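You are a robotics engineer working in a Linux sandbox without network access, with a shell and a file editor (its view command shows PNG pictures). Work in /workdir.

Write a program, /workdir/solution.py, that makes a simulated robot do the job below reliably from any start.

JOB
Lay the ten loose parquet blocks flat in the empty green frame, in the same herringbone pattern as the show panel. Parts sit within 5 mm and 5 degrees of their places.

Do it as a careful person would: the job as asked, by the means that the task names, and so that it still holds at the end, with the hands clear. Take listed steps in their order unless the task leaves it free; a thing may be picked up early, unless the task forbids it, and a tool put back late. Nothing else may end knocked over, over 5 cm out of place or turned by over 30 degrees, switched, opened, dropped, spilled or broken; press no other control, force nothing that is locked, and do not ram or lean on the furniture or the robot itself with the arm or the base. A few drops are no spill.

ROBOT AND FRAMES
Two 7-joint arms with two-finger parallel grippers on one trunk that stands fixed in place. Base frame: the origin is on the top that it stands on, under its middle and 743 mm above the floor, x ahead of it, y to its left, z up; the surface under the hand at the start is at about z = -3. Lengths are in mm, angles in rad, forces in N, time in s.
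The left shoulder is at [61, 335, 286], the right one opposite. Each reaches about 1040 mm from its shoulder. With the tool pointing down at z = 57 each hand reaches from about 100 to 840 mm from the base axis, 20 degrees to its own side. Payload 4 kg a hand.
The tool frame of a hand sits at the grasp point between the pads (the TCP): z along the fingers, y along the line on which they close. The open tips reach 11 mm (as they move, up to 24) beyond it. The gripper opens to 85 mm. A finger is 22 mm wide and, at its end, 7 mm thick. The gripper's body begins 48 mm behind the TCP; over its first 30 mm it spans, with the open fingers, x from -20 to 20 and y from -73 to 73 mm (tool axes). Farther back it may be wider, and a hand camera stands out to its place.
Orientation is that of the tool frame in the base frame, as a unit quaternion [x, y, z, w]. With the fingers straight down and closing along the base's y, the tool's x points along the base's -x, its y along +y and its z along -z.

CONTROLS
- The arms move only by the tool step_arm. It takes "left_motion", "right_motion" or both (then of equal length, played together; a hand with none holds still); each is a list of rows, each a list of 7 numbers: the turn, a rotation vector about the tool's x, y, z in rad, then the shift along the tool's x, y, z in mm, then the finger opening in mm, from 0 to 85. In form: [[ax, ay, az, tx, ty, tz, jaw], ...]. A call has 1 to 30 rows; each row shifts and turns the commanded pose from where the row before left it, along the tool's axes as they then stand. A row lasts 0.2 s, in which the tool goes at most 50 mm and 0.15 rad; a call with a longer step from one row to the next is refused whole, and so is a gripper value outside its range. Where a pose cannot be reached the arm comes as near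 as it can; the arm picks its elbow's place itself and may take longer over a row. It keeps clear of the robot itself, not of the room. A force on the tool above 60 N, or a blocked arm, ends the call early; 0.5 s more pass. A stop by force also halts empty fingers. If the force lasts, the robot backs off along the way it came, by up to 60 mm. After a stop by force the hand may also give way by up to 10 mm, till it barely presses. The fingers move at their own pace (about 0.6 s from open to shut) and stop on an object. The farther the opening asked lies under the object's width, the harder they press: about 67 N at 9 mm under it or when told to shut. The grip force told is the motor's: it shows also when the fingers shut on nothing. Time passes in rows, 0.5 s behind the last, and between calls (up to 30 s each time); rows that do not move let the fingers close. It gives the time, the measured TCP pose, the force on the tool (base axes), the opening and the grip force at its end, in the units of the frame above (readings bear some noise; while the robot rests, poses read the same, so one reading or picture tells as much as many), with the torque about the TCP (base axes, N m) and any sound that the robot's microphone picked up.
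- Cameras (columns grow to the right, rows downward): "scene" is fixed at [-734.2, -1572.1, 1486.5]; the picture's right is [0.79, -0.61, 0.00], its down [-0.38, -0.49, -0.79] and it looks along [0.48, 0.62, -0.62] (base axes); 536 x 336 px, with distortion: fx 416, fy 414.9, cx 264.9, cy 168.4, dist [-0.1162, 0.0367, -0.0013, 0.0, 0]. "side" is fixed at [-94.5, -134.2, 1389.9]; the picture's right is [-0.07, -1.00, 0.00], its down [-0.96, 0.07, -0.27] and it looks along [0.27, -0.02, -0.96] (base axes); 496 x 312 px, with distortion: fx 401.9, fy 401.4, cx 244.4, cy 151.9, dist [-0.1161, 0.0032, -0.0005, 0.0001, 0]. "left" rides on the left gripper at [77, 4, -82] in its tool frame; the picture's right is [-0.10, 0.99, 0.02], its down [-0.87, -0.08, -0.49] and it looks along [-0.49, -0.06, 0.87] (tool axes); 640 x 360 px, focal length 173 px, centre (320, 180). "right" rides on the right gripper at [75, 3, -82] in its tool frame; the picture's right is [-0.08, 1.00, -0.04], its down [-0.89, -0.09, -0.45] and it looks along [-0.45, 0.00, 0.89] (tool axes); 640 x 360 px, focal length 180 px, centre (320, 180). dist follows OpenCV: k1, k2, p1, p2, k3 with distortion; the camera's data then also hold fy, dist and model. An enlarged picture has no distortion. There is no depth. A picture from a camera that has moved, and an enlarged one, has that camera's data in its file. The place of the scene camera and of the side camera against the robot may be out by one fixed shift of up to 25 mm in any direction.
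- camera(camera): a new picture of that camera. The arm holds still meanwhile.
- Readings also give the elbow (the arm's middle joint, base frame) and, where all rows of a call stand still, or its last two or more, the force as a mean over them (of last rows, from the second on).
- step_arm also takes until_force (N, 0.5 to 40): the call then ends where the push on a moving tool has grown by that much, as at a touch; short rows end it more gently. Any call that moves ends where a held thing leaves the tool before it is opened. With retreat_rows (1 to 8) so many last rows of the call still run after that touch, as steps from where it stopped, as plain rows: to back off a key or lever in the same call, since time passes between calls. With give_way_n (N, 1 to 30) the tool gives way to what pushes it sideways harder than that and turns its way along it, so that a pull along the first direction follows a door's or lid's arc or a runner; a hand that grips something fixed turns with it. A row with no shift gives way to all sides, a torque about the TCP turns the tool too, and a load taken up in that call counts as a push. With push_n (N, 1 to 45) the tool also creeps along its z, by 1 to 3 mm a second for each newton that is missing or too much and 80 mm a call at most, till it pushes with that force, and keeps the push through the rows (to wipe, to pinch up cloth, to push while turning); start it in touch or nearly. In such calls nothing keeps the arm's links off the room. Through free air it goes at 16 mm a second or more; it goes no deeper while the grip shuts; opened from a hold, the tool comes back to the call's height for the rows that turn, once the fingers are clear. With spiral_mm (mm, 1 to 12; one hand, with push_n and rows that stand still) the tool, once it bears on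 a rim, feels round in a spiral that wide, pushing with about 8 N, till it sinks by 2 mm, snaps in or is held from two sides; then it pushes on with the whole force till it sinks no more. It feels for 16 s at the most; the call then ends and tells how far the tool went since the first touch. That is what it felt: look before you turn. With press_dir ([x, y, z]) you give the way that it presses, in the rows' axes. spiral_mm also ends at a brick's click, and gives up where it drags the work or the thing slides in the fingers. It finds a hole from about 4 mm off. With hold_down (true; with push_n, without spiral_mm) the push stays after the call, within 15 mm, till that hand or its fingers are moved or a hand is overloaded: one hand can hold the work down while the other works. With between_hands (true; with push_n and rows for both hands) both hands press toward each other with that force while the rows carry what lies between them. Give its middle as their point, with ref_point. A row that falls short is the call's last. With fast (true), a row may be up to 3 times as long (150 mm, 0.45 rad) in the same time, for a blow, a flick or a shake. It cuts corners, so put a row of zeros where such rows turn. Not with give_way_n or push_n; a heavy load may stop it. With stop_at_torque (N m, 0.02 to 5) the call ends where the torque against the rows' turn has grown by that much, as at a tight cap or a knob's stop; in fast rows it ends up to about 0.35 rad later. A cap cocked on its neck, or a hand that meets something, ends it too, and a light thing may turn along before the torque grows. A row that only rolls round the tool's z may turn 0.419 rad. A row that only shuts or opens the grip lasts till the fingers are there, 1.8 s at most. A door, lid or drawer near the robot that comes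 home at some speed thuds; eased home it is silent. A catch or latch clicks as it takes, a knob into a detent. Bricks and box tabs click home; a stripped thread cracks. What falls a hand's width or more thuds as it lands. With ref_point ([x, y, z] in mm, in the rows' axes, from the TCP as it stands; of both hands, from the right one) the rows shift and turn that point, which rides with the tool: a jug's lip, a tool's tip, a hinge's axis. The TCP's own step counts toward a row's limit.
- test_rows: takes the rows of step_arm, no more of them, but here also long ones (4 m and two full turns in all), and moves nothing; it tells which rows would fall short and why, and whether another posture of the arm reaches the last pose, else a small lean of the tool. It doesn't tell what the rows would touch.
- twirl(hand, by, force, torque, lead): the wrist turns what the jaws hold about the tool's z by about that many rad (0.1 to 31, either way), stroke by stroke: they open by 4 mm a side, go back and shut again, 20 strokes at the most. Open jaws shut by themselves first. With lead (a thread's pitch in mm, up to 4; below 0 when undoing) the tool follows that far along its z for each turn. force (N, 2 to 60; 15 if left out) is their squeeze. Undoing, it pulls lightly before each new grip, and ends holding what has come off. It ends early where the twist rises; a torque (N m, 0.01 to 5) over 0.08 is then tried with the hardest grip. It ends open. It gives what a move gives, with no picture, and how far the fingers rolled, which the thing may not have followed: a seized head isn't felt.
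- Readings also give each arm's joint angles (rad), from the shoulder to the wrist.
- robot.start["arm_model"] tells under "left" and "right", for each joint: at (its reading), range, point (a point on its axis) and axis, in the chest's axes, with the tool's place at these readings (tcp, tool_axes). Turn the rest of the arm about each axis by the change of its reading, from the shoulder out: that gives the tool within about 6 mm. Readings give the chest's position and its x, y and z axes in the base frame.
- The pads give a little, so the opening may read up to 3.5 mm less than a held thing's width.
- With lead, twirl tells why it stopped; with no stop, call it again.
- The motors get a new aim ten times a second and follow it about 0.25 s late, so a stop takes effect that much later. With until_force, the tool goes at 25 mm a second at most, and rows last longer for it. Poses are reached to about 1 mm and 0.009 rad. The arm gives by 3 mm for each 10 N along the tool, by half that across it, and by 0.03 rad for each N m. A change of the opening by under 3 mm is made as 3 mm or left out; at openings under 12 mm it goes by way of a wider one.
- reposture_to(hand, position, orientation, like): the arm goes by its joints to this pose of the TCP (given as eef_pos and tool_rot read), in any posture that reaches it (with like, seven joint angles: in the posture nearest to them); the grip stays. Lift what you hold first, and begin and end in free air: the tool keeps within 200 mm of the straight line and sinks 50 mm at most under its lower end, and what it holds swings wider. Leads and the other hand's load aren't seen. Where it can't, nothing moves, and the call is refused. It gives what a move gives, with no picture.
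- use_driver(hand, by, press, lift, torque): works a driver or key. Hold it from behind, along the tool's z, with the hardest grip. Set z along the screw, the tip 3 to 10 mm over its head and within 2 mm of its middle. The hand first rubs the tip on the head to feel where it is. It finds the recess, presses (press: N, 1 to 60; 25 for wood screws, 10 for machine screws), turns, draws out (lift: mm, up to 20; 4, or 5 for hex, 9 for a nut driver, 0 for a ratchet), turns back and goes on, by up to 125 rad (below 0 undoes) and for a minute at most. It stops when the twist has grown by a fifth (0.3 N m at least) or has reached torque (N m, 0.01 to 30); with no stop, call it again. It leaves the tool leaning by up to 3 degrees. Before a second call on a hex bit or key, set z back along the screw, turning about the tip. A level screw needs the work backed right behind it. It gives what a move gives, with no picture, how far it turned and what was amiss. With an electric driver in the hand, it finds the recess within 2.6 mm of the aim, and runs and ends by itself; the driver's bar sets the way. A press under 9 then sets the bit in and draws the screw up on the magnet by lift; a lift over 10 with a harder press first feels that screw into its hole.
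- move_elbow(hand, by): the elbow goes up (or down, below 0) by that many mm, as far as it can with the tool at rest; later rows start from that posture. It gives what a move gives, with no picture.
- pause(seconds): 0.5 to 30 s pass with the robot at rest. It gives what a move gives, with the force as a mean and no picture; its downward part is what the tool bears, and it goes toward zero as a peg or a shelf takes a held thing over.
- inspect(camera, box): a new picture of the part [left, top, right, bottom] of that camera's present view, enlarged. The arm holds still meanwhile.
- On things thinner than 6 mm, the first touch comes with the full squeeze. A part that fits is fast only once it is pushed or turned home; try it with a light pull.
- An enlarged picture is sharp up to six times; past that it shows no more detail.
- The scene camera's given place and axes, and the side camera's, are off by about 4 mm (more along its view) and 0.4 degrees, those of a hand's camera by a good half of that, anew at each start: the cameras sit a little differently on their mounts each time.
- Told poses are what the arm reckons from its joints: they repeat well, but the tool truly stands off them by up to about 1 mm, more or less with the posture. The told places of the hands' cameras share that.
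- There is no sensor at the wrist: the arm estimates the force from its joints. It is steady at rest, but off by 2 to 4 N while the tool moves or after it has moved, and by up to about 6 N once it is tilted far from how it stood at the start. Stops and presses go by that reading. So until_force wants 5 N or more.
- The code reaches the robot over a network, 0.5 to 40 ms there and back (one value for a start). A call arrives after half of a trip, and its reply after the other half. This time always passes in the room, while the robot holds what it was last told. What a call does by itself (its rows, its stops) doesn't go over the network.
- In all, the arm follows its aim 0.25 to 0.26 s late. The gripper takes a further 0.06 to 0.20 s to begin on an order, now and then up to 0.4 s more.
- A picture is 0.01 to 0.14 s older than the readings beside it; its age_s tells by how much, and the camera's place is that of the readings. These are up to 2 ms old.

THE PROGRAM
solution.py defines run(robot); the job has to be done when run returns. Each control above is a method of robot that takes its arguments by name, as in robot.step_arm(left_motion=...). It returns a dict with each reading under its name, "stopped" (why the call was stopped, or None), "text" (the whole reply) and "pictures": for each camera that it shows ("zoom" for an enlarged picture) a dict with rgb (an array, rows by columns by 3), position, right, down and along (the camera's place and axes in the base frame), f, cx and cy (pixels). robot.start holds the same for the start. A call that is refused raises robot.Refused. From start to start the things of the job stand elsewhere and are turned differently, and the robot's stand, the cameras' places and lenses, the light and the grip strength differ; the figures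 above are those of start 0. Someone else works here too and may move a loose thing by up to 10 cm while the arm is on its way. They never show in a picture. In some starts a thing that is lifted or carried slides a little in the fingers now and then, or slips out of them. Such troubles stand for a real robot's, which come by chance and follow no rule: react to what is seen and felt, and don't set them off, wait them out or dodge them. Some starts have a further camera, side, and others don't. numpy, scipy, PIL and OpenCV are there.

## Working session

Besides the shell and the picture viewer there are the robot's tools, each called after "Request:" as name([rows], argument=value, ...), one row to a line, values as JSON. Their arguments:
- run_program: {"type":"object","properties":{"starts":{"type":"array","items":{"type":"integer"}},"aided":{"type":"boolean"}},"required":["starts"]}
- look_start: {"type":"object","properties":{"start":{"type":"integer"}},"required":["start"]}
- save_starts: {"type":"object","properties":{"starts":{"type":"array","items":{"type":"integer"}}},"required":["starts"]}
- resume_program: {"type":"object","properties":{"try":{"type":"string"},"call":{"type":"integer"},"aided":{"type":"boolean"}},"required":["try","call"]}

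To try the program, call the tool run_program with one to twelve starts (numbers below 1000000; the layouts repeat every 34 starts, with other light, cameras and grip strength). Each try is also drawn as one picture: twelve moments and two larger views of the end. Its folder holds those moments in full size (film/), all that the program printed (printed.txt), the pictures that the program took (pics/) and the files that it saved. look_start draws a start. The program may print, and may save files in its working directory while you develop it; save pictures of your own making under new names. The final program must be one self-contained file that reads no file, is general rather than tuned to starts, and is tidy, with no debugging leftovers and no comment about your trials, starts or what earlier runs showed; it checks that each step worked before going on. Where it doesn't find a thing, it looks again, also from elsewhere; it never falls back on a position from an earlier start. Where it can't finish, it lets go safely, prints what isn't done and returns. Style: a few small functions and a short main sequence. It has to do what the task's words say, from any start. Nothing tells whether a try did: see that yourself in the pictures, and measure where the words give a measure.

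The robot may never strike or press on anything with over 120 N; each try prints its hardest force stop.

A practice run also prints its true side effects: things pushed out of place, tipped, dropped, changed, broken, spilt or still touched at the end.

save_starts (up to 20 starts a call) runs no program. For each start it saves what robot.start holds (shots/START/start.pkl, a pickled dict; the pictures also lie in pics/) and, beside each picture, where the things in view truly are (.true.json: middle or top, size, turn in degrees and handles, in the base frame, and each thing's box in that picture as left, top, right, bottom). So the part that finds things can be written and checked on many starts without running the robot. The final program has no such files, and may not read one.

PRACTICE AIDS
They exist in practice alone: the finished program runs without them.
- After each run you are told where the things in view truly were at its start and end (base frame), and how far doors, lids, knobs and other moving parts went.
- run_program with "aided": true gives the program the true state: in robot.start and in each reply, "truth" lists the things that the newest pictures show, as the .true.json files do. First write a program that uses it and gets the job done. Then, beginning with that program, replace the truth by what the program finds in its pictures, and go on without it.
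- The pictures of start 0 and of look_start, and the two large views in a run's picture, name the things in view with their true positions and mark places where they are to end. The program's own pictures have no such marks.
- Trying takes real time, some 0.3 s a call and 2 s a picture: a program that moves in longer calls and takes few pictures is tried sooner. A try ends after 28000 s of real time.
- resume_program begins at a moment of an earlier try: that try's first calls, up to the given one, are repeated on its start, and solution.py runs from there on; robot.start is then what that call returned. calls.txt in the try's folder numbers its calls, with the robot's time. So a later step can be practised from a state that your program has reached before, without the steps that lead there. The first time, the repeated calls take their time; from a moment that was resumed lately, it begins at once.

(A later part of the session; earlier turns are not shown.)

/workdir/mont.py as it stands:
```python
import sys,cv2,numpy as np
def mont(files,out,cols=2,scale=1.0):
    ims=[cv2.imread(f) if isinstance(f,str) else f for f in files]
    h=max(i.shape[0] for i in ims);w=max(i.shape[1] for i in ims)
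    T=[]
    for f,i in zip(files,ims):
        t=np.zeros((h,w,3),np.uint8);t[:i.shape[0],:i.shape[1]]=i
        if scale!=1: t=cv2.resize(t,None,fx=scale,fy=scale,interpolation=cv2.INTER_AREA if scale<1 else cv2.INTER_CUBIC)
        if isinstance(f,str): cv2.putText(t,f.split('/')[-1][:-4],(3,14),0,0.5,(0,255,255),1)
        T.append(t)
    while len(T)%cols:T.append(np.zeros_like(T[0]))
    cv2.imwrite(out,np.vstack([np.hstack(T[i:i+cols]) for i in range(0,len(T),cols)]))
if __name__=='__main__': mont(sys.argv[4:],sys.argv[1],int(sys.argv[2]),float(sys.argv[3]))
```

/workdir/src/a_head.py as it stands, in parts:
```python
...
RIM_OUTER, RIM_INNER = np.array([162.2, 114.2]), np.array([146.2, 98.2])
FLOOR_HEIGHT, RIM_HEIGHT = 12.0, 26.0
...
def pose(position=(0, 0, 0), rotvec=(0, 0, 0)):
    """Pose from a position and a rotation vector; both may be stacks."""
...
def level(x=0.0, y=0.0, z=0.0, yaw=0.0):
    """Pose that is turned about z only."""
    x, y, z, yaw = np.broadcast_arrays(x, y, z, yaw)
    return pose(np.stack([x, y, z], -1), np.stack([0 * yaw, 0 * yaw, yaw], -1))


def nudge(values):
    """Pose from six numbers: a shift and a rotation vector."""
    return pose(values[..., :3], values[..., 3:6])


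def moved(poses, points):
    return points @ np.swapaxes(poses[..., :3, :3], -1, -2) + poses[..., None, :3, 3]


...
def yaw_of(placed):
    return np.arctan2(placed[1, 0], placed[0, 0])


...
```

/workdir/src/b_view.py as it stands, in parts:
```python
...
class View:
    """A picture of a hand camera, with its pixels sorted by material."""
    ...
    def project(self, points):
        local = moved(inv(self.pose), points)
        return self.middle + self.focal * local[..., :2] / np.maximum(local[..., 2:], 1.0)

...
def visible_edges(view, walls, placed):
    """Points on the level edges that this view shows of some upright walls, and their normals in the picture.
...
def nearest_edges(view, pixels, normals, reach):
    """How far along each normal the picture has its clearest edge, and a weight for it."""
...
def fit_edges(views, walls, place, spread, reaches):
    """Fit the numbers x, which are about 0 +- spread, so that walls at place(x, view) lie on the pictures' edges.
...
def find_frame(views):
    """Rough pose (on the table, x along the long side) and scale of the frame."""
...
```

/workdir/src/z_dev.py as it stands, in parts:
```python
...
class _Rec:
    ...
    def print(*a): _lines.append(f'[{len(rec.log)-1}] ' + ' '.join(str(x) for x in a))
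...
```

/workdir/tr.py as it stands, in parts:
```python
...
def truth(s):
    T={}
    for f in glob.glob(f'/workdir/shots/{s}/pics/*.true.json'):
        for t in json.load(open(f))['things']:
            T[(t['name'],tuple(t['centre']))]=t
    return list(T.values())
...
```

```bash
cd /workdir && cat tr.py t5.py; python3 -c "
from tr import *
for t in truth(0): print(t)
"
```

```text
import json,glob,pickle
def truth(s):
    T={}
    for f in glob.glob(f'/workdir/shots/{s}/pics/*.true.json'):
        for t in json.load(open(f))['things']:
            T[(t['name'],tuple(t['centre']))]=t
    return list(T.values())
def start(s): return pickle.load(open(f'/workdir/shots/{s}/start.pkl','rb'))
import time,sys
exec(open('src/a_head.py').read()+open('src/b_view.py').read())
from tr import *
from mont import mont
np.set_printoptions(precision=2,suppress=True,linewidth=200)
class A:
    def __init__(s,r,h):
        s.pose=pose(r[h+'_eef_pos'],Rotation.from_quat(r[h+'_tool_rot']).as_rotvec());s.opening=r[h+'_opening'];s.mount_error=np.eye(4)
out=[]
for s in (3,4,5,10,12,14,16,21,24,27,28,33):
    T=truth(s);t0=time.time()
    V=[View(p,A(r,h)) for h,r,p in pickle.load(open(f'runs/005_start{s}/log.pkl','rb'))]
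    g=lambda n:[t for t in T if n in t['name']][0]
    F,k=find_frame(V);P,kp=find_panel(V,F)
    print(s,F[:2,3]-g('frame')['centre'][:2],round(F[2,3]-g('frame')['foot_top_z'][0],1),round((np.degrees(yaw_of(F))-g('frame')['yaw']+90)%180-90,1),round(k*324.4-g('frame')['size'][0],1),'|',P[:2,3]-g('panel')['centre'][:2],round((np.degrees(yaw_of(P))-g('panel')['yaw']+180)%360-180,1),round(kp*360-g('panel')['size'][0],1),end=' ')
    sh=oak_shares(V,panel_face(P,kp),kp);print(round(abs(sh-.5).min(),2),len(read_pattern(V,panel_face(P,kp),kp)),round(time.time()-t0,1))
    pc=np.vstack([b.corners() for b in panel_boxes(P,kp)])
    for v in V:
        for b in panel_boxes(P,kp):
            X=moved(b.pose,lattice(*[np.linspace(-1,1,9)]*3)*b.half);X=X[moved(inv(v.pose),X)[:,2]>20]
            if len(X):v.cover(X)
    M=Plan(V,(350,0),1000,3,F[2,3],F[2,3]+22*k)
    tb=M.thick(M.table,20);l,n=ndimage.label(tb);tb=l==np.argmax(np.bincount(l[l>0]))
    al=M.inside(M.points[tb])&~M.inside(pc,5)
    B=M.blocks(al,k);e=[]
    for b in B:
        t=min([t for t in T if 'block' in t['name']],key=lambda t:norm(t['centre']-b.centre))
        ok=(('smoked' not in t['name'])==b.oak) and ['square','short','long'][b.cells-1] in t['name']
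        e.append(f"{norm(t['centre']-b.centre):.0f}/{(np.degrees(yaw_of(b.pose))-t['yaw']+45)%90-45:.0f}"+('' if ok else '!!'))
    print('    ',len(B),*e,round(time.time()-t0,1))
    im=np.zeros(M.table.shape+(3,),np.uint8);im[al]=60;im[M.table]=(200,120,60);im[M.solid]=(0,0,150);im[M.solid&M.oak]=(0,200,255)
    for b in B:cv2.polylines(im,[cv2.convexHull(((b.corners()[:,:2]-M.corner)/M.step)[:,::-1].round().astype(np.int32))],True,(255,255,255))
    out.append(im[::-1,::-1][50:-70].copy())
mont(out,'v/m.png',4,.7)
{'name': 'long smoked oak block', 'centre': [372.0, 160.0, 7.0], 'size': [137.0, 45.0, 21.0], 'yaw': 90.0, 'tilt': 0, 'foot_top_z': [-3.0, 18.0], 'box': [316, 57, 401, 97]}
{'name': 'long oak block', 'centre': [128.0, 152.0, 7.0], 'size': [137.0, 45.0, 21.0], 'yaw': -39.0, 'tilt': 0, 'foot_top_z': [-3.0, 18.0]}
{'name': 'long oak block', 'centre': [263.0, 181.0, 7.0], 'size': [137.0, 45.0, 21.0], 'yaw': 72.0, 'tilt': 0, 'foot_top_z': [-3.0, 18.0], 'box': [328, 0, 419, 24]}
{'name': 'short smoked oak block', 'centre': [182.0, -366.0, 7.0], 'size': [91.0, 45.0, 21.0], 'yaw': 74.0, 'tilt': 0, 'foot_top_z': [-3.0, 18.0]}
{'name': 'long oak block', 'centre': [598.0, 190.0, 7.0], 'size': [137.0, 45.0, 21.0], 'yaw': 143.0, 'tilt': 0, 'foot_top_z': [-3.0, 18.0], 'box': [345, 158, 398, 213]}
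{'name': 'square smoked oak block', 'centre': [125.0, -532.0, 7.0], 'size': [45.0, 45.0, 21.0], 'yaw': 175.0, 'tilt': 0, 'foot_top_z': [-3.0, 18.0]}
{'name': 'square smoked oak block', 'centre': [499.0, -399.0, 7.0], 'size': [45.0, 45.0, 21.0], 'yaw': -97.0, 'tilt': 0, 'foot_top_z': [-3.0, 18.0], 'box': [93, 159, 132, 181]}
{'name': 'short smoked oak block', 'centre': [390.0, -381.0, 7.0], 'size': [91.0, 45.0, 21.0], 'yaw': -38.0, 'tilt': 0, 'foot_top_z': [-3.0, 18.0], 'box': [62, 92, 102, 146]}
{'name': 'long oak block', 'centre': [457.0, -266.0, 7.0], 'size': [137.0, 45.0, 21.0], 'yaw': 103.0, 'tilt': 0, 'foot_top_z': [-3.0, 18.0], 'box': [120, 126, 192, 167]}
{'name': 'long smoked oak block', 'centre': [391.0, -579.0, 7.0], 'size': [137.0, 45.0, 21.0], 'yaw': -157.0, 'tilt': 0, 'foot_top_z': [-3.0, 18.0], 'box': [0, 117, 48, 163]}
{'name': 'show panel', 'centre': [627.0, -177.0, 134.0], 'size': [368.0, 215.0, 275.0], 'yaw': -93.0, 'tilt': 0, 'foot_top_z': [-3.0, 272.0], 'box': [35, 165, 301, 360]}
{'name': 'parquet frame', 'centre': [287.0, -117.0, 9.0], 'size': [311.0, 219.0, 25.0], 'yaw': -92.0, 'tilt': 0, 'foot_top_z': [-3.0, 22.0], 'box': [57, 0, 289, 117]}
```

```bash
cd /workdir && cat > lg.py <<'E'
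import pickle,cv2,numpy as np
def load(name):
    L=pickle.load(open(f'/workdir/runs/{name}/log.pkl','rb'))
    for n,k,o in L:
        if isinstance(o,dict):
            for p in o.get('pictures',{}).values():
                if p['rgb'].ndim<3:p['rgb']=cv2.imdecode(p['rgb'],1)
    return L
E
python3 -c "
from lg import *
from scipy.spatial.transform import Rotation as R
np.set_printoptions(precision=3,suppress=True,linewidth=200)
for s in (0,7,11):
  L=load(f'006_start{s}')
  for i in list(range(21,34))+list(range(41,54)):
    n,k,o=L[i]
    if n!='step_arm':continue
    h=[x for x in k if 'motion' in x][0][:-7]
    r=np.array(k[h+'_motion'])
    print(i,len(r),r[:,:3].sum(0)*1000,r[:,3:6].sum(0),o[h+'_eef_pos'],o[h+'_tool_rot'],R.from_quat(o[h+'_tool_rot']).as_euler('xyz',degrees=True),o[h+'_joint angles'])
print(L[25][2]['text'])
"
```

```text
21 6 [   0.    0. 2100.] [0. 0. 0.] [286.0, -119.0, 150.1] [0.032, 1.0, 0.002, -0.001] [179.775  -0.122 176.335] [0.475, 1.3, -1.717, 1.513, 1.304, 1.73, 1.176]
23 3 [-0.  0. -0.] [ -0.213  -0.394 100.099] [287.2, -119.4, 49.7] [0.03, 1.0, 0.003, 0.0] [179.657  -0.01  176.563] [0.464, 1.45, -1.607, 1.602, 1.447, 1.609, 1.131]
25 1 [2.058 1.926 4.002] [ 1.222  0.329 -0.298] [286.4, -118.7, 50.7] [0.03, 1.0, -0.002, -0.003] [-179.761   -0.337  176.563] [0.457, 1.45, -1.613, 1.611, 1.447, 1.602, 1.129]
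26 1 [-8.124 -3.748  3.98 ] [ 0.377 -0.321  0.704] [285.7, -119.4, 49.1] [0.035, 0.999, 0.003, 0.0] [179.656  -0.012 175.987] [0.466, 1.45, -1.606, 1.604, 1.447, 1.606, 1.136]
27 3 [ 2.074  1.946 -6.057] [-0.28   0.371  9.102] [286.1, -119.1, 40.7] [0.031, 1.0, 0.003, 0.001] [179.653   0.104 176.448] [0.464, 1.461, -1.592, 1.611, 1.459, 1.592, 1.126]
28 2 [2.124 3.928 2.008] [-2.7    3.271  0.72 ] [288.7, -115.4, 39.4] [0.031, 1.0, 0.002, 0.0] [179.771  -0.007 176.449] [0.452, 1.461, -1.59, 1.62, 1.459, 1.588, 1.129]
29 1 [ 0.072  1.994 12.002] [-0.337 -0.578 -0.602] [289.3, -116.0, 40.1] [0.035, 0.999, -0.002, -0.003] [-179.759   -0.336  175.986] [0.447, 1.463, -1.595, 1.62, 1.459, 1.585, 1.141]
30 1 [-8.136 -3.693  3.921] [ 1.296 -0.091  0.108] [287.6, -116.5, 40.2] [0.039, 0.999, 0.004, -0.003] [179.555  -0.361 175.53 ] [0.457, 1.461, -1.592, 1.607, 1.45, 1.593, 1.152]
31 1 [ 3.868 -4.12  -4.064] [-0.38   0.505  3.202] [288.6, -115.6, 36.6] [0.039, 0.999, 0.003, 0.0] [179.656  -0.013 175.529] [0.454, 1.464, -1.585, 1.62, 1.463, 1.585, 1.145]
32 15 [ 2.091  1.951 -4.054] [ 0.543 -0.553 21.598] [287.8, -115.9, 29.6] [0.035, 0.999, 0.002, 0.0] [179.771  -0.008 175.987] [0.454, 1.482, -1.587, 1.623, 1.48, 1.585, 1.133]
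33 1 [0.084 2.009 3.941] [-0.206 -0.08  -1.5  ] [287.8, -115.9, 30.4] [0.035, 0.999, 0.002, 0.0] [179.771  -0.008 175.987] [0.454, 1.48, -1.587, 1.623, 1.478, 1.585, 1.133]
41 6 [    0.     0. -2100.] [0. 0. 0.] [287.0, -118.4, 149.6] [0.148, 0.989, 0.001, -0.001] [179.904  -0.13  162.978] [-0.127, 1.185, -1.852, 2.145, 1.096, 1.578, 0.768]
43 3 [-0.  0.  0.] [-0.226 -0.168 99.6  ] [286.7, -118.3, 50.6] [0.147, 0.989, 0.0, 0.0] [180.      0.    163.091] [-0.08, 1.354, -1.632, 2.262, 1.365, 1.478, 0.668]
45 1 [-1.684  2.272  1.978] [-0.316 -0.008  0.6  ] [287.5, -119.0, 50.3] [0.147, 0.989, 0.0, 0.0] [180.      0.    163.091] [-0.084, 1.354, -1.63, 2.262, 1.367, 1.478, 0.67]
46 1 [-1.684  2.272  1.978] [0.653 0.429 0.3  ] [286.6, -118.3, 49.1] [0.147, 0.989, 0.0, 0.0] [180.      0.    163.091] [-0.08, 1.356, -1.628, 2.262, 1.368, 1.477, 0.667]
47 3 [-1.684  2.272  1.978] [-0.419  0.016  9.1  ] [286.8, -118.2, 40.4] [0.149, 0.989, 0.001, -0.003] [179.938  -0.357 162.865] [-0.082, 1.372, -1.607, 2.267, 1.395, 1.466, 0.66]
48 2 [-0.59  -3.953 -1.982] [-2.237  3.617  0.393] [290.4, -115.6, 40.4] [0.149, 0.989, 0.001, -0.003] [179.938  -0.357 162.865] [-0.08, 1.374, -1.604, 2.253, 1.395, 1.468, 0.674]
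49 1 [-0.61  -3.95   8.018] [0.439 0.073 0.403] [290.4, -115.2, 39.5] [0.153, 0.988, 0.002, 0.002] [179.738   0.191 162.394] [-0.075, 1.37, -1.599, 2.262, 1.405, 1.464, 0.653]
50 1 [ 2.907  5.633 -0.18 ] [ 1.272 -0.612 -0.507] [288.3, -115.6, 40.4] [0.153, 0.988, 0.002, 0.001] [179.756   0.078 162.394] [-0.073, 1.367, -1.602, 2.265, 1.4, 1.463, 0.648]
51 1 [ 2.601  3.656 -0.182] [-0.602  0.388  3.403] [289.0, -114.9, 36.9] [0.153, 0.988, 0.001, -0.005] [179.974  -0.584 162.395] [-0.077, 1.379, -1.595, 2.253, 1.401, 1.461, 0.665]
52 15 [-1.212 -7.9   -0.196] [-0.294 -0.499 21.898] [289.3, -114.7, 30.3] [0.153, 0.988, 0.001, -0.004] [179.957  -0.471 162.395] [-0.075, 1.398, -1.583, 2.257, 1.422, 1.464, 0.658]
53 1 [-0.906 -5.923 -0.194] [ 0.087 -0.757 -1.5  ] [288.4, -115.5, 31.0] [0.153, 0.988, -0.001, 0.0] [-179.887    0.018  162.394] [-0.068, 1.391, -1.583, 2.262, 1.422, 1.468, 0.648]
21 6 [   0.    0. 2100.] [0. 0. 0.] [289.3, -6.5, 150.0] [-0.037, 0.999, 0.0, -0.002] [ 179.992   -0.229 -175.758] [0.213, 1.279, -1.799, 1.848, 1.222, 1.698, 0.948]
23 3 [0. 0. 0.] [-0.4   -0.015 99.999] [289.0, -6.6, 49.8] [-0.037, 0.999, 0.001, -0.003] [ 179.873   -0.339 -175.757] [0.22, 1.442, -1.646, 1.946, 1.419, 1.592, 0.895]
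25 1 [ 2.073 -1.925  0.004] [-0.305  0.078 -0.202] [289.1, -6.6, 50.1] [-0.037, 0.999, 0.0, -0.002] [ 179.992   -0.229 -175.758] [0.218, 1.442, -1.648, 1.948, 1.419, 1.592, 0.894]
26 1 [0. 0. 0.] [-0.207  0.085  0.099] [289.6, -5.8, 50.4] [-0.037, 0.999, 0.0, -0.002] [ 179.992   -0.229 -175.758] [0.215, 1.442, -1.648, 1.95, 1.419, 1.592, 0.895]
27 3 [0. 0. 0.] [ 0.309 -0.677 10.401] [289.4, -6.5, 39.6] [-0.038, 0.999, -0.003, 0.001] [-179.652    0.101 -175.643] [0.218, 1.454, -1.625, 1.962, 1.447, 1.574, 0.885]
28 2 [-6.224  5.775  1.987] [-3.118  2.771 -0.411] [293.0, -3.7, 40.6] [-0.037, 0.999, 0.0, -0.002] [ 179.992   -0.229 -175.758] [0.206, 1.454, -1.627, 1.953, 1.438, 1.576, 0.904]
29 1 [ 0.  0. 10.] [0.681 0.251 0.603] [291.9, -3.0, 39.5] [-0.03, 1.0, 0.0, -0.002] [ 179.993   -0.229 -176.563] [0.206, 1.456, -1.625, 1.958, 1.442, 1.574, 0.913]
30 1 [ 0.028  0.004 -4.058] [ 0.631 -0.463 -0.498] [291.1, -3.7, 40.2] [-0.031, 1.0, 0.0, -0.002] [ 179.993   -0.229 -176.449] [0.209, 1.454, -1.627, 1.957, 1.438, 1.576, 0.911]
31 1 [ 0.024  0.004 -2.06 ] [-0.225  0.187  3.199] [291.2, -3.8, 37.4] [-0.035, 0.999, 0.0, -0.002] [ 179.992   -0.229 -175.987] [0.209, 1.457, -1.62, 1.958, 1.443, 1.571, 0.902]
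32 15 [ 0.008 -0.     6.001] [-0.21   0.29  22.399] [291.4, -3.8, 32.6] [-0.035, 0.999, 0.0, -0.002] [ 179.992   -0.229 -175.987] [0.211, 1.471, -1.618, 1.96, 1.459, 1.574, 0.899]
33 1 [ 0.008 -0.     6.001] [ 0.085  0.306 -1.5  ] [291.0, -3.5, 33.7] [-0.031, 1.0, 0.0, -0.002] [ 179.993   -0.229 -176.449] [0.209, 1.47, -1.621, 1.96, 1.456, 1.576, 0.908]
41 6 [    0.     0. -2100.] [0. 0. 0.] [289.3, -5.9, 150.2] [0.047, 0.999, -0.001, -0.002] [-179.875   -0.224  174.613] [0.185, 1.274, -1.806, 1.88, 1.21, 1.695, 0.923]
43 3 [ 0. -0.  0.] [ -0.391   0.219 100.199] [289.0, -6.2, 49.1] [0.044, 0.999, 0.0, 0.0] [-180.       0.     174.956] [0.194, 1.442, -1.648, 1.984, 1.421, 1.588, 0.869]
45 1 [2.174 3.908 5.994] [-0.272  0.325 -0.9  ] [289.3, -5.9, 50.5] [0.048, 0.999, -0.002, -0.003] [-179.755   -0.332  174.498] [0.194, 1.438, -1.649, 1.976, 1.41, 1.592, 0.869]
46 1 [-2.087 -1.905 -1.999] [-0.003  0.002  0.5  ] [289.5, -6.0, 50.4] [0.048, 0.999, 0.001, 0.0] [179.886  -0.005 174.498] [0.192, 1.438, -1.649, 1.984, 1.417, 1.588, 0.862]
47 3 [ 4.187  3.805 -1.993] [ 0.194  0.074 10.4  ] [289.6, -5.7, 40.1] [0.048, 0.999, -0.003, -0.002] [-179.646   -0.212  174.498] [0.195, 1.452, -1.628, 1.979, 1.433, 1.578, 0.866]
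48 1 [-3.991  0.186 -2.005] [-2.419  3.046  0.072] [291.8, -3.0, 40.0] [0.048, 0.999, -0.003, -0.003] [-179.64    -0.327  174.497] [0.197, 1.454, -1.627, 1.969, 1.433, 1.578, 0.876]
49 1 [-4.094 -1.791  7.997] [-0.488  0.147 -0.004] [291.8, -3.1, 40.1] [0.048, 0.999, 0.003, -0.004] [179.679  -0.474 174.5  ] [0.188, 1.456, -1.63, 1.977, 1.44, 1.569, 0.874]
50 1 [ 7.784 -4.412  8.022] [0.516 0.151 0.105] [292.1, -2.9, 39.7] [0.052, 0.999, 0.0, 0.0] [180.      0.    174.041] [0.195, 1.452, -1.625, 1.976, 1.44, 1.573, 0.862]
51 1 [2.224 3.879 0.015] [ 0.796 -0.083  2.7  ] [291.1, -2.7, 37.3] [0.052, 0.999, -0.003, -0.002] [-179.645   -0.211  174.04 ] [0.199, 1.456, -1.62, 1.97, 1.438, 1.573, 0.864]
52 15 [-3.973  0.198  0.007] [-0.304 -0.081 22.3  ] [290.9, -2.1, 33.2] [0.052, 0.999, 0.0, -0.001] [-179.994   -0.114  174.041] [0.197, 1.459, -1.609, 1.977, 1.45, 1.56, 0.86]
53 1 [2.12  1.883 0.017] [-0.478 -0.754 -1.501] [291.2, -3.5, 34.3] [0.052, 0.999, -0.004, -0.004] [-179.519   -0.434  174.039] [0.197, 1.457, -1.611, 1.97, 1.44, 1.564, 0.867]
21 6 [   0.    0. 2100.] [0. 0. 0.] [355.1, 35.3, 150.3] [-0.128, 0.992, -0.002, -0.002] [-179.802   -0.257 -165.296] [0.035, 1.279, -1.789, 1.819, 1.23, 1.696, 0.976]
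23 3 [-0.  0. -0.] [ -0.449   0.346 100.298] [354.6, 36.3, 49.8] [-0.129, 0.992, 0.001, 0.0] [ 179.886    0.015 -165.182] [0.04, 1.438, -1.637, 1.918, 1.422, 1.588, 0.918]
25 1 [5.433 4.737 1.987] [-0.228 -1.094 -0.202] [355.0, 34.9, 50.2] [-0.129, 0.992, -0.003, -0.002] [-179.689   -0.272 -165.182] [0.037, 1.44, -1.641, 1.916, 1.422, 1.583, 0.925]
26 1 [-1.987 -0.252  1.979] [-0.2    0.362  0.197] [354.9, 35.0, 50.1] [-0.129, 0.992, -0.003, -0.002] [-179.689   -0.272 -165.182] [0.037, 1.44, -1.641, 1.916, 1.422, 1.583, 0.923]
27 3 [-1.987 -0.252  1.979] [-0.317  0.287 10.097] [355.7, 35.2, 39.9] [-0.129, 0.992, -0.003, -0.003] [-179.704   -0.385 -165.183] [0.035, 1.454, -1.62, 1.922, 1.442, 1.569, 0.923]
28 1 [-1.731 -2.235  1.983] [-3.112  2.382 -0.133] [357.6, 38.2, 39.8] [-0.126, 0.992, 0.0, -0.001] [ 179.986   -0.114 -165.523] [0.03, 1.452, -1.618, 1.923, 1.442, 1.573, 0.932]
29 1 [3.732 2.469 6.037] [-0.509 -0.028 -0.201] [359.1, 38.9, 39.6] [-0.122, 0.993, 0.0, -0.001] [ 179.986   -0.114 -165.991] [0.028, 1.452, -1.618, 1.92, 1.442, 1.573, 0.946]
30 1 [ 3.75   2.456 -2.148] [ 2.087 -0.098 -0.396] [357.2, 37.7, 40.7] [-0.122, 0.993, -0.004, -0.004] [-179.601   -0.511 -165.993] [0.024, 1.452, -1.621, 1.923, 1.44, 1.567, 0.944]
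31 1 [-3.448 -4.48  -2.151] [-0.081  0.632  3.695] [356.3, 38.7, 36.1] [-0.126, 0.992, 0.0, -0.001] [ 179.986   -0.114 -165.523] [0.031, 1.454, -1.609, 1.929, 1.447, 1.564, 0.927]
32 15 [3.732 2.469 6.037] [-0.742 -0.554 21.099] [356.7, 37.8, 28.5] [-0.126, 0.992, 0.0, 0.0] [ 180.       0.    -165.523] [0.035, 1.473, -1.602, 1.929, 1.468, 1.566, 0.923]
33 1 [3.486 4.454 6.033] [-0.512  0.384 -1.5  ] [357.1, 39.0, 29.9] [-0.122, 0.993, -0.004, -0.003] [-179.587   -0.397 -165.993] [0.024, 1.473, -1.607, 1.932, 1.464, 1.562, 0.939]
41 6 [   0.    0. 2100.] [0. 0. 0.] [355.0, 35.2, 149.6] [0.821, -0.571, 0.0, -0.001] [-179.906    0.065  -69.637] [1.644, 1.222, 1.759, 1.698, -1.197, 1.702, -1.103]
43 3 [-0. -0. -0.] [ 0.114  0.164 99.6  ] [354.5, 35.4, 49.9] [0.824, -0.567, 0.001, 0.0] [-179.935   -0.094  -69.064] [1.641, 1.375, 1.63, 1.791, -1.365, 1.585, -1.047]
45 1 [ 0.506 -2.775  9.993] [ 0.366 -0.396 -0.099] [354.5, 35.3, 50.1] [0.821, -0.571, 0.001, 0.001] [179.971  -0.159 -69.637] [1.641, 1.375, 1.63, 1.792, -1.365, 1.585, -1.056]
46 1 [ 2.142 -3.926  0.002] [ 0.267 -0.434  0.101] [355.3, 35.0, 50.4] [0.82, -0.573, -0.003, -0.003] [-179.915    0.479  -69.89 ] [1.635, 1.37, 1.627, 1.798, -1.372, 1.583, -1.052]
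47 3 [ 0.14   7.203 -4.43 ] [-0.229  0.229 10.401] [354.8, 35.3, 39.6] [0.821, -0.571, 0.002, -0.002] [-179.681   -0.057  -69.637] [1.641, 1.388, 1.611, 1.801, -1.386, 1.564, -1.051]
48 2 [-3.926 -2.142  0.004] [-1.605 -4.011 -0.382] [358.0, 37.9, 40.0] [0.821, -0.571, 0.0, -0.002] [-179.812    0.131  -69.636] [1.634, 1.388, 1.609, 1.787, -1.386, 1.566, -1.058]
49 1 [-1.636  1.15  10.   ] [-0.281 -0.104  0.001] [358.7, 38.8, 39.9] [0.819, -0.574, 0.001, 0.003] [179.784  -0.291 -70.049] [1.628, 1.388, 1.607, 1.773, -1.379, 1.571, -1.077]
50 1 [ 5.39  -6.242  2.793] [-0.016  1.803 -0.093] [357.3, 38.3, 39.8] [0.819, -0.574, -0.003, -0.001] [179.897   0.347 -70.05 ] [1.628, 1.384, 1.606, 1.785, -1.388, 1.569, -1.065]
51 1 [3.446 4.902 2.785] [0.009 0.311 2.801] [356.3, 37.8, 37.4] [0.816, -0.578, 0.0, -0.002] [-179.813    0.132  -70.622] [1.637, 1.389, 1.606, 1.792, -1.389, 1.56, -1.075]
52 15 [-1.646  1.136 -7.204] [-0.103 -0.737 22.402] [356.6, 38.3, 28.8] [0.816, -0.578, 0.001, -0.001] [-179.84    -0.027  -70.622] [1.635, 1.408, 1.599, 1.794, -1.41, 1.559, -1.072]
53 1 [-1.16  -1.65  -7.202] [ 0.228 -0.348 -1.499] [357.1, 37.6, 30.0] [0.819, -0.574, 0.001, -0.001] [-179.84    -0.028  -70.05 ] [1.634, 1.405, 1.599, 1.794, -1.407, 1.559, -1.061]
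time: 33.4
left_eef_pos: [355.0, 34.9, 50.2]
left_tool_rot: [-0.129, 0.992, -0.003, -0.002]
left_force: [-1.2, -0.8, -1.4]
left_wrist_torque: [0.08, 0.01, 0.18]
left_opening: 47.2
left_grip_force: 0.0
left_joint angles: [0.037, 1.44, -1.641, 1.916, 1.422, 1.583, 0.925]
left_elbow: [476.0, 327.0, 347.1]
right_eef_pos: [386.3, -262.4, 627.8]
right_tool_rot: [0.399, 0.896, 0.113, 0.157]
right_force: [0.8, 0.5, -2.1]
right_wrist_torque: [-0.15, -0.05, -0.18]
right_opening: 85.1
right_grip_force: 0.0
right_joint angles: [0.293, -0.049, 0.084, 0.897, 0.005, 1.906, 2.098]
right_elbow: [42.1, -340.8, 705.9]
left joints allow a turn about the tool's z of: [2.094, -6.283]
chest position: [-0.0, -0.2, 285.8]
chest axes: [[1.0, 0.0, 0.0], [0.0, 1.0, 0.0], [0.0, 0.0, 1.0]]
```

```bash
cd /workdir && cat > dv.py <<'E'
import time,sys
exec(open('src/a_head.py').read()+open('src/b_view.py').read())
from tr import *
from lg import load
from mont import mont
np.set_printoptions(precision=2,suppress=True,linewidth=200)
class A:
    def __init__(s,h): s.name=h;s.mount_error=np.eye(4)
    def set(s,r):
        h=s.name;s.pose=pose(r[h+'_eef_pos'],Rotation.from_quat(r[h+'_tool_rot']).as_rotvec());s.opening=r[h+'_opening'];return s
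def views(name):
    arms={h:A(h) for h in('left','right')};V=[]
    for i,(n,k,o) in enumerate(load(name)):
        if n=='camera':
            h=k['camera'];v=View(o['pictures'][h],arms[h].set(o));v.raw=o['pictures'][h]['rgb'];v.i=i;V.append(v)
    return arms,V
def draw(v,walls,P,z=2):
    im=cv2.resize(v.raw[...,::-1],None,fx=z,fy=z,interpolation=cv2.INTER_CUBIC)
    pts,n=visible_edges(v,walls,P)
    for p in v.project(moved(P,pts)):cv2.circle(im,tuple((((p+.5)*z-.5)*16).round().astype(int)),20,(0,0,255),-1,cv2.LINE_AA,4)
    return im
E
cat > t6.py <<'E'
exec(open('dv.py').read())
for s in (0,1,7,11,13,26):
    arms,V=views(f'006_start{s}');T=truth(s);g=lambda n:[t for t in T if n in t['name']][0]
    F,k=find_frame(V[:6]);t0=time.time()
    walls=[(RIM_OUTER,0,RIM_HEIGHT,1),(RIM_INNER,FLOOR_HEIGHT,RIM_HEIGHT,-1)]
    def fr(x):return F@level(*x[:4])@np.diag([k+x[4]]*3+[1])
    def place(x,v):
        e=x[5:11] if v.arm.name=='left' else x[11:17]
        return v.pose@inv(nudge(e))@inv(v.pose)@fr(x)
    x,q=fit_edges(V,walls,place,[5,5,5,.03,.03]+([2.5]*3+[.005]*3)*2,(10,6,3,2))
    P=fr(x)
    print(s,round(q,2),P[:3,3],g('frame')['centre'],g('frame')['foot_top_z'],np.degrees(yaw_of(P)).round(2),g('frame')['yaw'],(k+x[4])*RIM_OUTER*2,g('frame')['size'],round(time.time()-t0,1))
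    print('   ',x[5:8],x[8:11]*1e3,x[11:14],x[14:]*1e3)
    if s==0:mont([draw(v,walls,place(x,v)) for v in V[6:10]],'v/m.png',2,.75)
E
python3 t6.py
```

```text
Traceback (most recent call last):
  File "/workdir/t6.py", line 3, in <module>
    arms,V=views(f'006_start{s}');T=truth(s);g=lambda n:[t for t in T if n in t['name']][0]
           ~~~~~^^^^^^^^^^^^^^^^^
  File "<string>", line 15, in views
  File "<string>", line 10, in set
KeyError: 'left_eef_pos'
```

View /workdir/v/m.png

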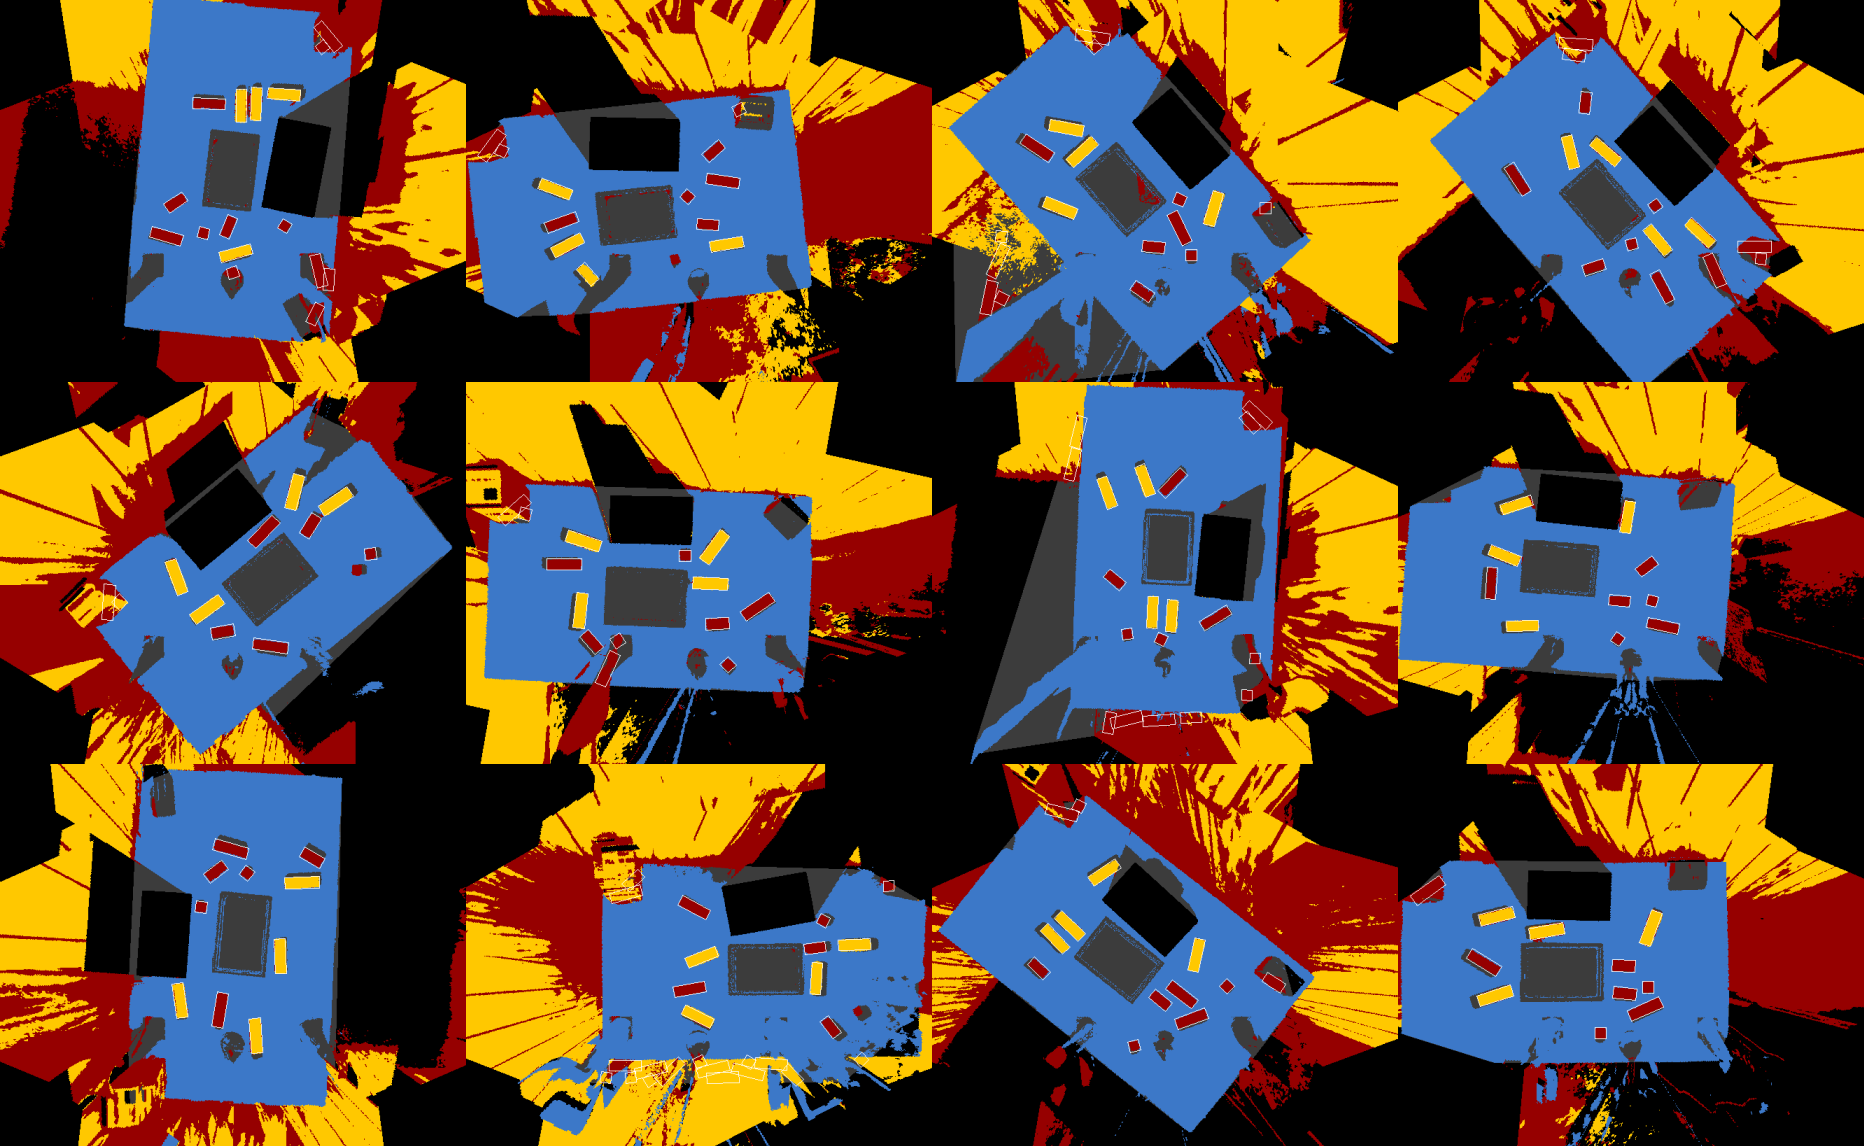

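```bash
cd /workdir && python3 - <<'E'
s=open('dv.py').read()
s=s.replace("        if n=='camera':\n","        if isinstance(o,dict) and 'left_eef_pos' in o:r=o\n        if n=='camera':\n").replace("arms[h].set(o)","arms[h].set(r)")
open('dv.py','w').write(s)
E
python3 t6.py; python3 -c "
from lg import *
L=load('006_start0');o=L[24][2];print(o.keys(),o['text'],{k:v for k,v in o['pictures']['left'].items() if k!='rgb'})"
```

```text
0 0.8 [ 287.28 -117.03   -1.46] [287.0, -117.0, 9.0] [-3.0, 22.0] 88.12 -92.0 [309.09 217.62] [311.0, 219.0, 25.0] 1.1
    [ 3.28 -0.61  1.74] [ 1.97 -2.91 -1.76] [ 0.64 -0.21 -1.35] [-3.96 -4.33 -0.31]
1 0.78 [306.97 -15.68  -1.74] [307.0, -16.0, 11.0] [-2.0, 25.0] 86.73 -93.0 [334.71 235.66] [338.0, 238.0, 27.0] 1.0
    [-1.13 -0.46 -2.53] [ 6.26 -0.27  1.25] [0.3  0.22 1.16] [ 1.08  0.86 -1.28]
7 0.74 [289.24  -9.11  -1.69] [289.0, -8.0, 13.0] [-1.0, 26.0] 88.94 -91.0 [346.39 243.89] [349.0, 246.0, 28.0] 1.1
    [-0.64 -0.54 -3.  ] [ 3.24 -3.57  3.56] [ 0.06 -0.95  2.76] [ 1.78  1.24 -1.48]
11 0.79 [356.74  35.37  -3.97] [357.0, 35.0, 8.0] [-4.0, 21.0] -81.83 -82.0 [309.82 218.14] [313.0, 220.0, 25.0] 1.0
    [ 0.23  2.71 -0.28] [ 3.04 -1.07 -3.52] [ 1.33 -2.55 -1.24] [ 5.9   5.67 -3.98]
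13 0.81 [312.07  43.94  -7.92] [312.0, 44.0, 7.0] [-7.0, 20.0] 96.0 -84.0 [325.69 229.31] [328.0, 231.0, 26.0] 1.0
    [-1.98  1.27 -3.96] [-2.19 -0.13  5.14] [-1.77 -1.39  4.26] [-0.96  3.35  1.44]
26 0.8 [303.11 -12.6   -4.28] [304.0, -12.0, 8.0] [-5.0, 21.0] 90.73 -89.0 [318.11 223.97] [320.0, 225.0, 26.0] 1.7
    [-2.54 -0.    1.72] [-0.37 -3.89 -0.53] [ 0.9   0.14 -2.47] [-5.49  0.42  1.86]
dict_keys(['stopped', 'text', 'taken', 'truth', 'pictures']) taken {'position': array([ 210.6, -110.7,  131.7]), 'right': array([ 0.1588,  0.9873, -0.0099]), 'down': array([ 0.8608, -0.1336,  0.491 ]), 'along': array([ 0.4834, -0.0864, -0.8711]), 'f': 172.6, 'cx': 320.0, 'cy': 180.0, 'age_s': 0.029}
```

View /workdir/v/m.png

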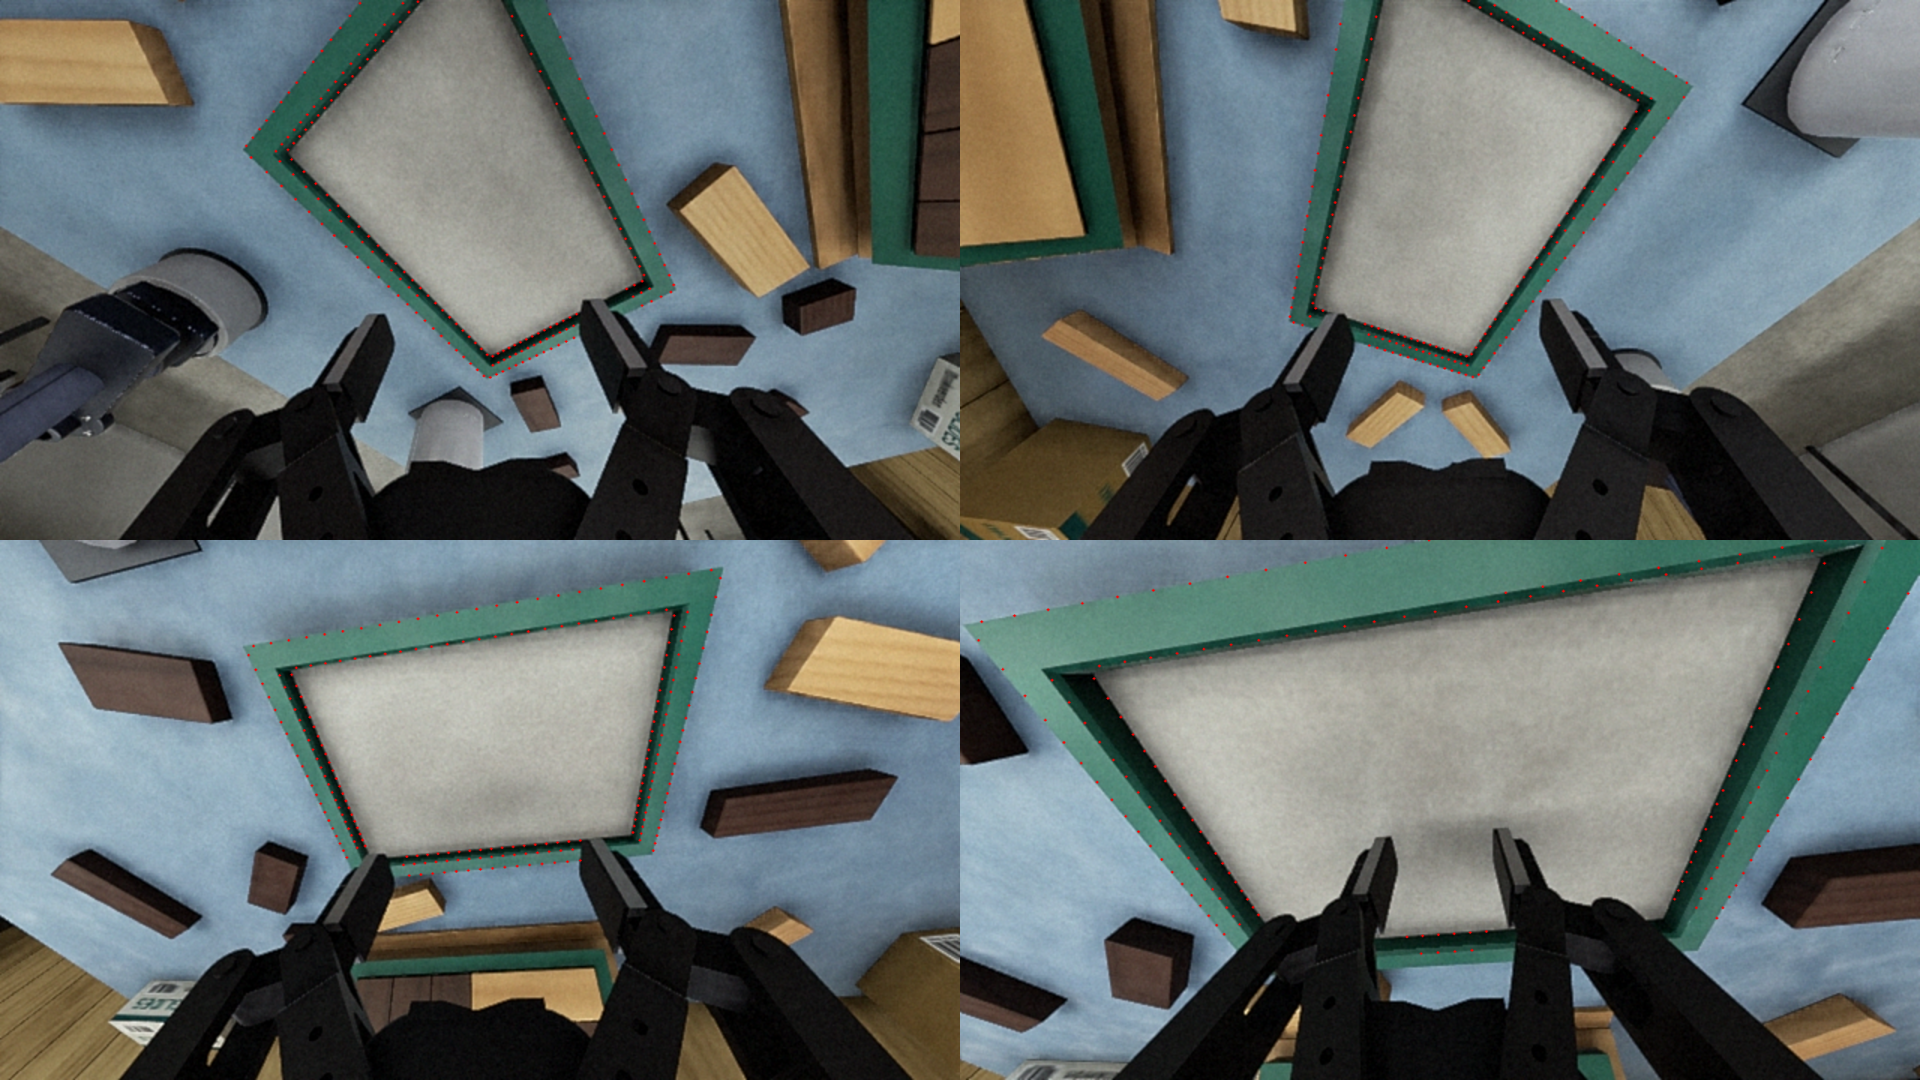

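```bash
cd /workdir && cat > t7.py <<'E'
exec(open('dv.py').read())
def fit_multi(views,parts,spread,reaches):
    spread=np.array(spread,float);x=np.zeros(len(spread))
    for reach in reaches:
        M=[]
        for v in views:
          for walls,place in parts:
            p,n=visible_edges(v,walls,place(x,v));px=v.project(moved(place(x,v),p));o,w=nearest_edges(v,px,n,reach);M.append((v,place,p,n,px+o[:,None]*n,w))
        W=np.concatenate([m[-1] for m in M])
        f=lambda x:np.concatenate([((v.project(moved(pl(x,v),p))-fo)*n).sum(1) for v,pl,p,n,fo,_ in M])
        for _ in range(3):
            t=W/np.sqrt(1+(4*f(x)/reach)**2);x=least_squares(lambda x:np.r_[f(x)*t,x/spread],x,x_scale=spread,max_nfev=3).x
    return x,((abs(f(x))<1)&(W>.2)).mean(),np.median(abs(f(x))[W>.2])
for s in (0,1,7,11,13,26):
    arms,V=views(f'006_start{s}');T=truth(s);g=lambda n:[t for t in T if n in t['name']][0]
    F,k=find_frame(V[:6]);t0=time.time()
    def cam(x,v):
        e=x[5:11] if v.arm.name=='left' else x[11:17]
        return v.pose@inv(nudge(e))@inv(v.pose)
    def fr(x):return F@level(*x[:4])@np.diag([k+x[4]]*3+[1])
    po=lambda x,v:cam(x,v)@fr(x)@np.diag([1,1+x[17],1+x[18],1])
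    pi=lambda x,v:cam(x,v)@fr(x)@level(z=26*(1+x[18]))@np.diag([1+x[19],1+x[20],1+x[21],1])@level(z=-26)
    wo=[(RIM_OUTER,0,RIM_HEIGHT,1)];wi=[(RIM_INNER,FLOOR_HEIGHT,RIM_HEIGHT,-1)]
    x,q,m=fit_multi(V,[(wo,po),(wi,pi)],[5,5,5,.03,.03]+([2.5,2.5,4]+[.005]*3)*2+[.02,.1,.02,.02,.2],(10,6,3,2,2))
    P=fr(x);K=k+x[4]
    print(s,round(q,2),round(m,2),P[:3,3],g('frame')['centre'],g('frame')['foot_top_z'],np.degrees(yaw_of(P)).round(2),g('frame')['yaw'],K*RIM_OUTER*2*(1,1+x[17]),g('frame')['size'],g('long')['size'],round(time.time()-t0,1))
    print('   ',x[5:8],x[8:11]*1e3,x[11:14],x[14:17]*1e3)
    L=load(f'006_start{s}');fl=26*(1+x[18])-14*(1+x[21])
    print('    K',round(K,4),'outer y',(114.2*(1+x[17])).round(2),'top',(26*(1+x[18])).round(2),'inner',RIM_INNER*(1+x[19:21]),'floor',fl.round(2),'tip',np.array([L[32][2]['left_eef_pos'][2],L[52][2]['right_eef_pos'][2]])-P[2,3]-K*fl)
    if s==0:mont([draw(v,wi,pi(x,v)) for v in V[6:10]],'v/m.png',2,.75)
E
python3 t7.py
```

```text
0 0.88 0.27 [ 287.16 -117.16    0.17] [287.0, -117.0, 9.0] [-3.0, 22.0] 88.15 -92.0 [311.65 219.59] [311.0, 219.0, 25.0] [137.0, 45.0, 21.0] 3.2
    [ 3.39 -1.36  1.77] [ 1.68 -3.32 -1.49] [ 0.36 -1.3  -1.19] [-5.03 -3.83 -0.7 ]
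    K 0.9607 outer y 114.29 top 22.52 inner [143.71  96.02] floor 9.79 tip [20.03 20.73]
1 0.88 0.26 [306.74 -15.64  -0.63] [307.0, -16.0, 11.0] [-2.0, 25.0] 86.73 -93.0 [335.44 236.01] [338.0, 238.0, 27.0] [149.0, 49.0, 23.0] 3.4
    [-1.4  -0.36 -2.26] [7.66 0.09 1.99] [0.43 0.3  1.28] [ 2.24  0.68 -1.57]
    K 1.034 outer y 114.12 top 24.77 inner [145.77  97.49] floor 9.55 tip [22.46 22.46]
7 0.86 0.31 [289.26  -8.78  -2.3 ] [289.0, -8.0, 13.0] [-1.0, 26.0] 88.88 -91.0 [346.97 244.31] [349.0, 246.0, 28.0] [154.0, 51.0, 24.0] 3.2
    [-0.9  -0.92 -2.92] [ 2.37 -3.64  4.48] [-0.4  -0.44  2.91] [ 3.52  1.4  -0.56]
    K 1.0696 outer y 114.21 top 27.13 inner [145.58  97.41] floor 11.72 tip [22.37 22.97]
11 0.92 0.26 [356.48  35.34  -3.3 ] [357.0, 35.0, 8.0] [-4.0, 21.0] -81.76 -82.0 [310.97 219.6 ] [313.0, 220.0, 25.0] [138.0, 46.0, 21.0] 3.3
    [ 0.24  1.94 -1.15] [ 2.01 -0.94 -5.4 ] [ 1.44 -2.74 -2.11] [ 5.94  5.56 -4.55]
    K 0.9586 outer y 114.54 top 25.76 inner [145.54  97.06] floor 10.49 tip [21.75 22.05]
13 0.88 0.26 [311.92  43.83  -6.51] [312.0, 44.0, 7.0] [-7.0, 20.0] 96.03 -84.0 [327.07 230.5 ] [328.0, 231.0, 26.0] [145.0, 48.0, 22.0] 3.2
    [-2.03  0.36 -4.29] [-3.32 -0.04  5.09] [-2.15 -2.04  4.33] [-1.6   4.    0.89]
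    K 1.0082 outer y 114.31 top 24.28 inner [144.97  96.72] floor 9.72 tip [23.91 23.81]
26 0.9 0.2 [302.96 -12.59  -3.45] [304.0, -12.0, 8.0] [-5.0, 21.0] 90.73 -89.0 [318.52 224.88] [320.0, 225.0, 26.0] [141.0, 47.0, 22.0] 3.3
    [-2.91 -0.56  0.8 ] [-1.87 -3.22 -0.26] [ 1.19  1.53 -2.85] [-2.19 -0.11  1.55]
    K 0.9819 outer y 114.52 top 26.12 inner [145.69  97.02] floor 10.74 tip [21.41 21.21]
```

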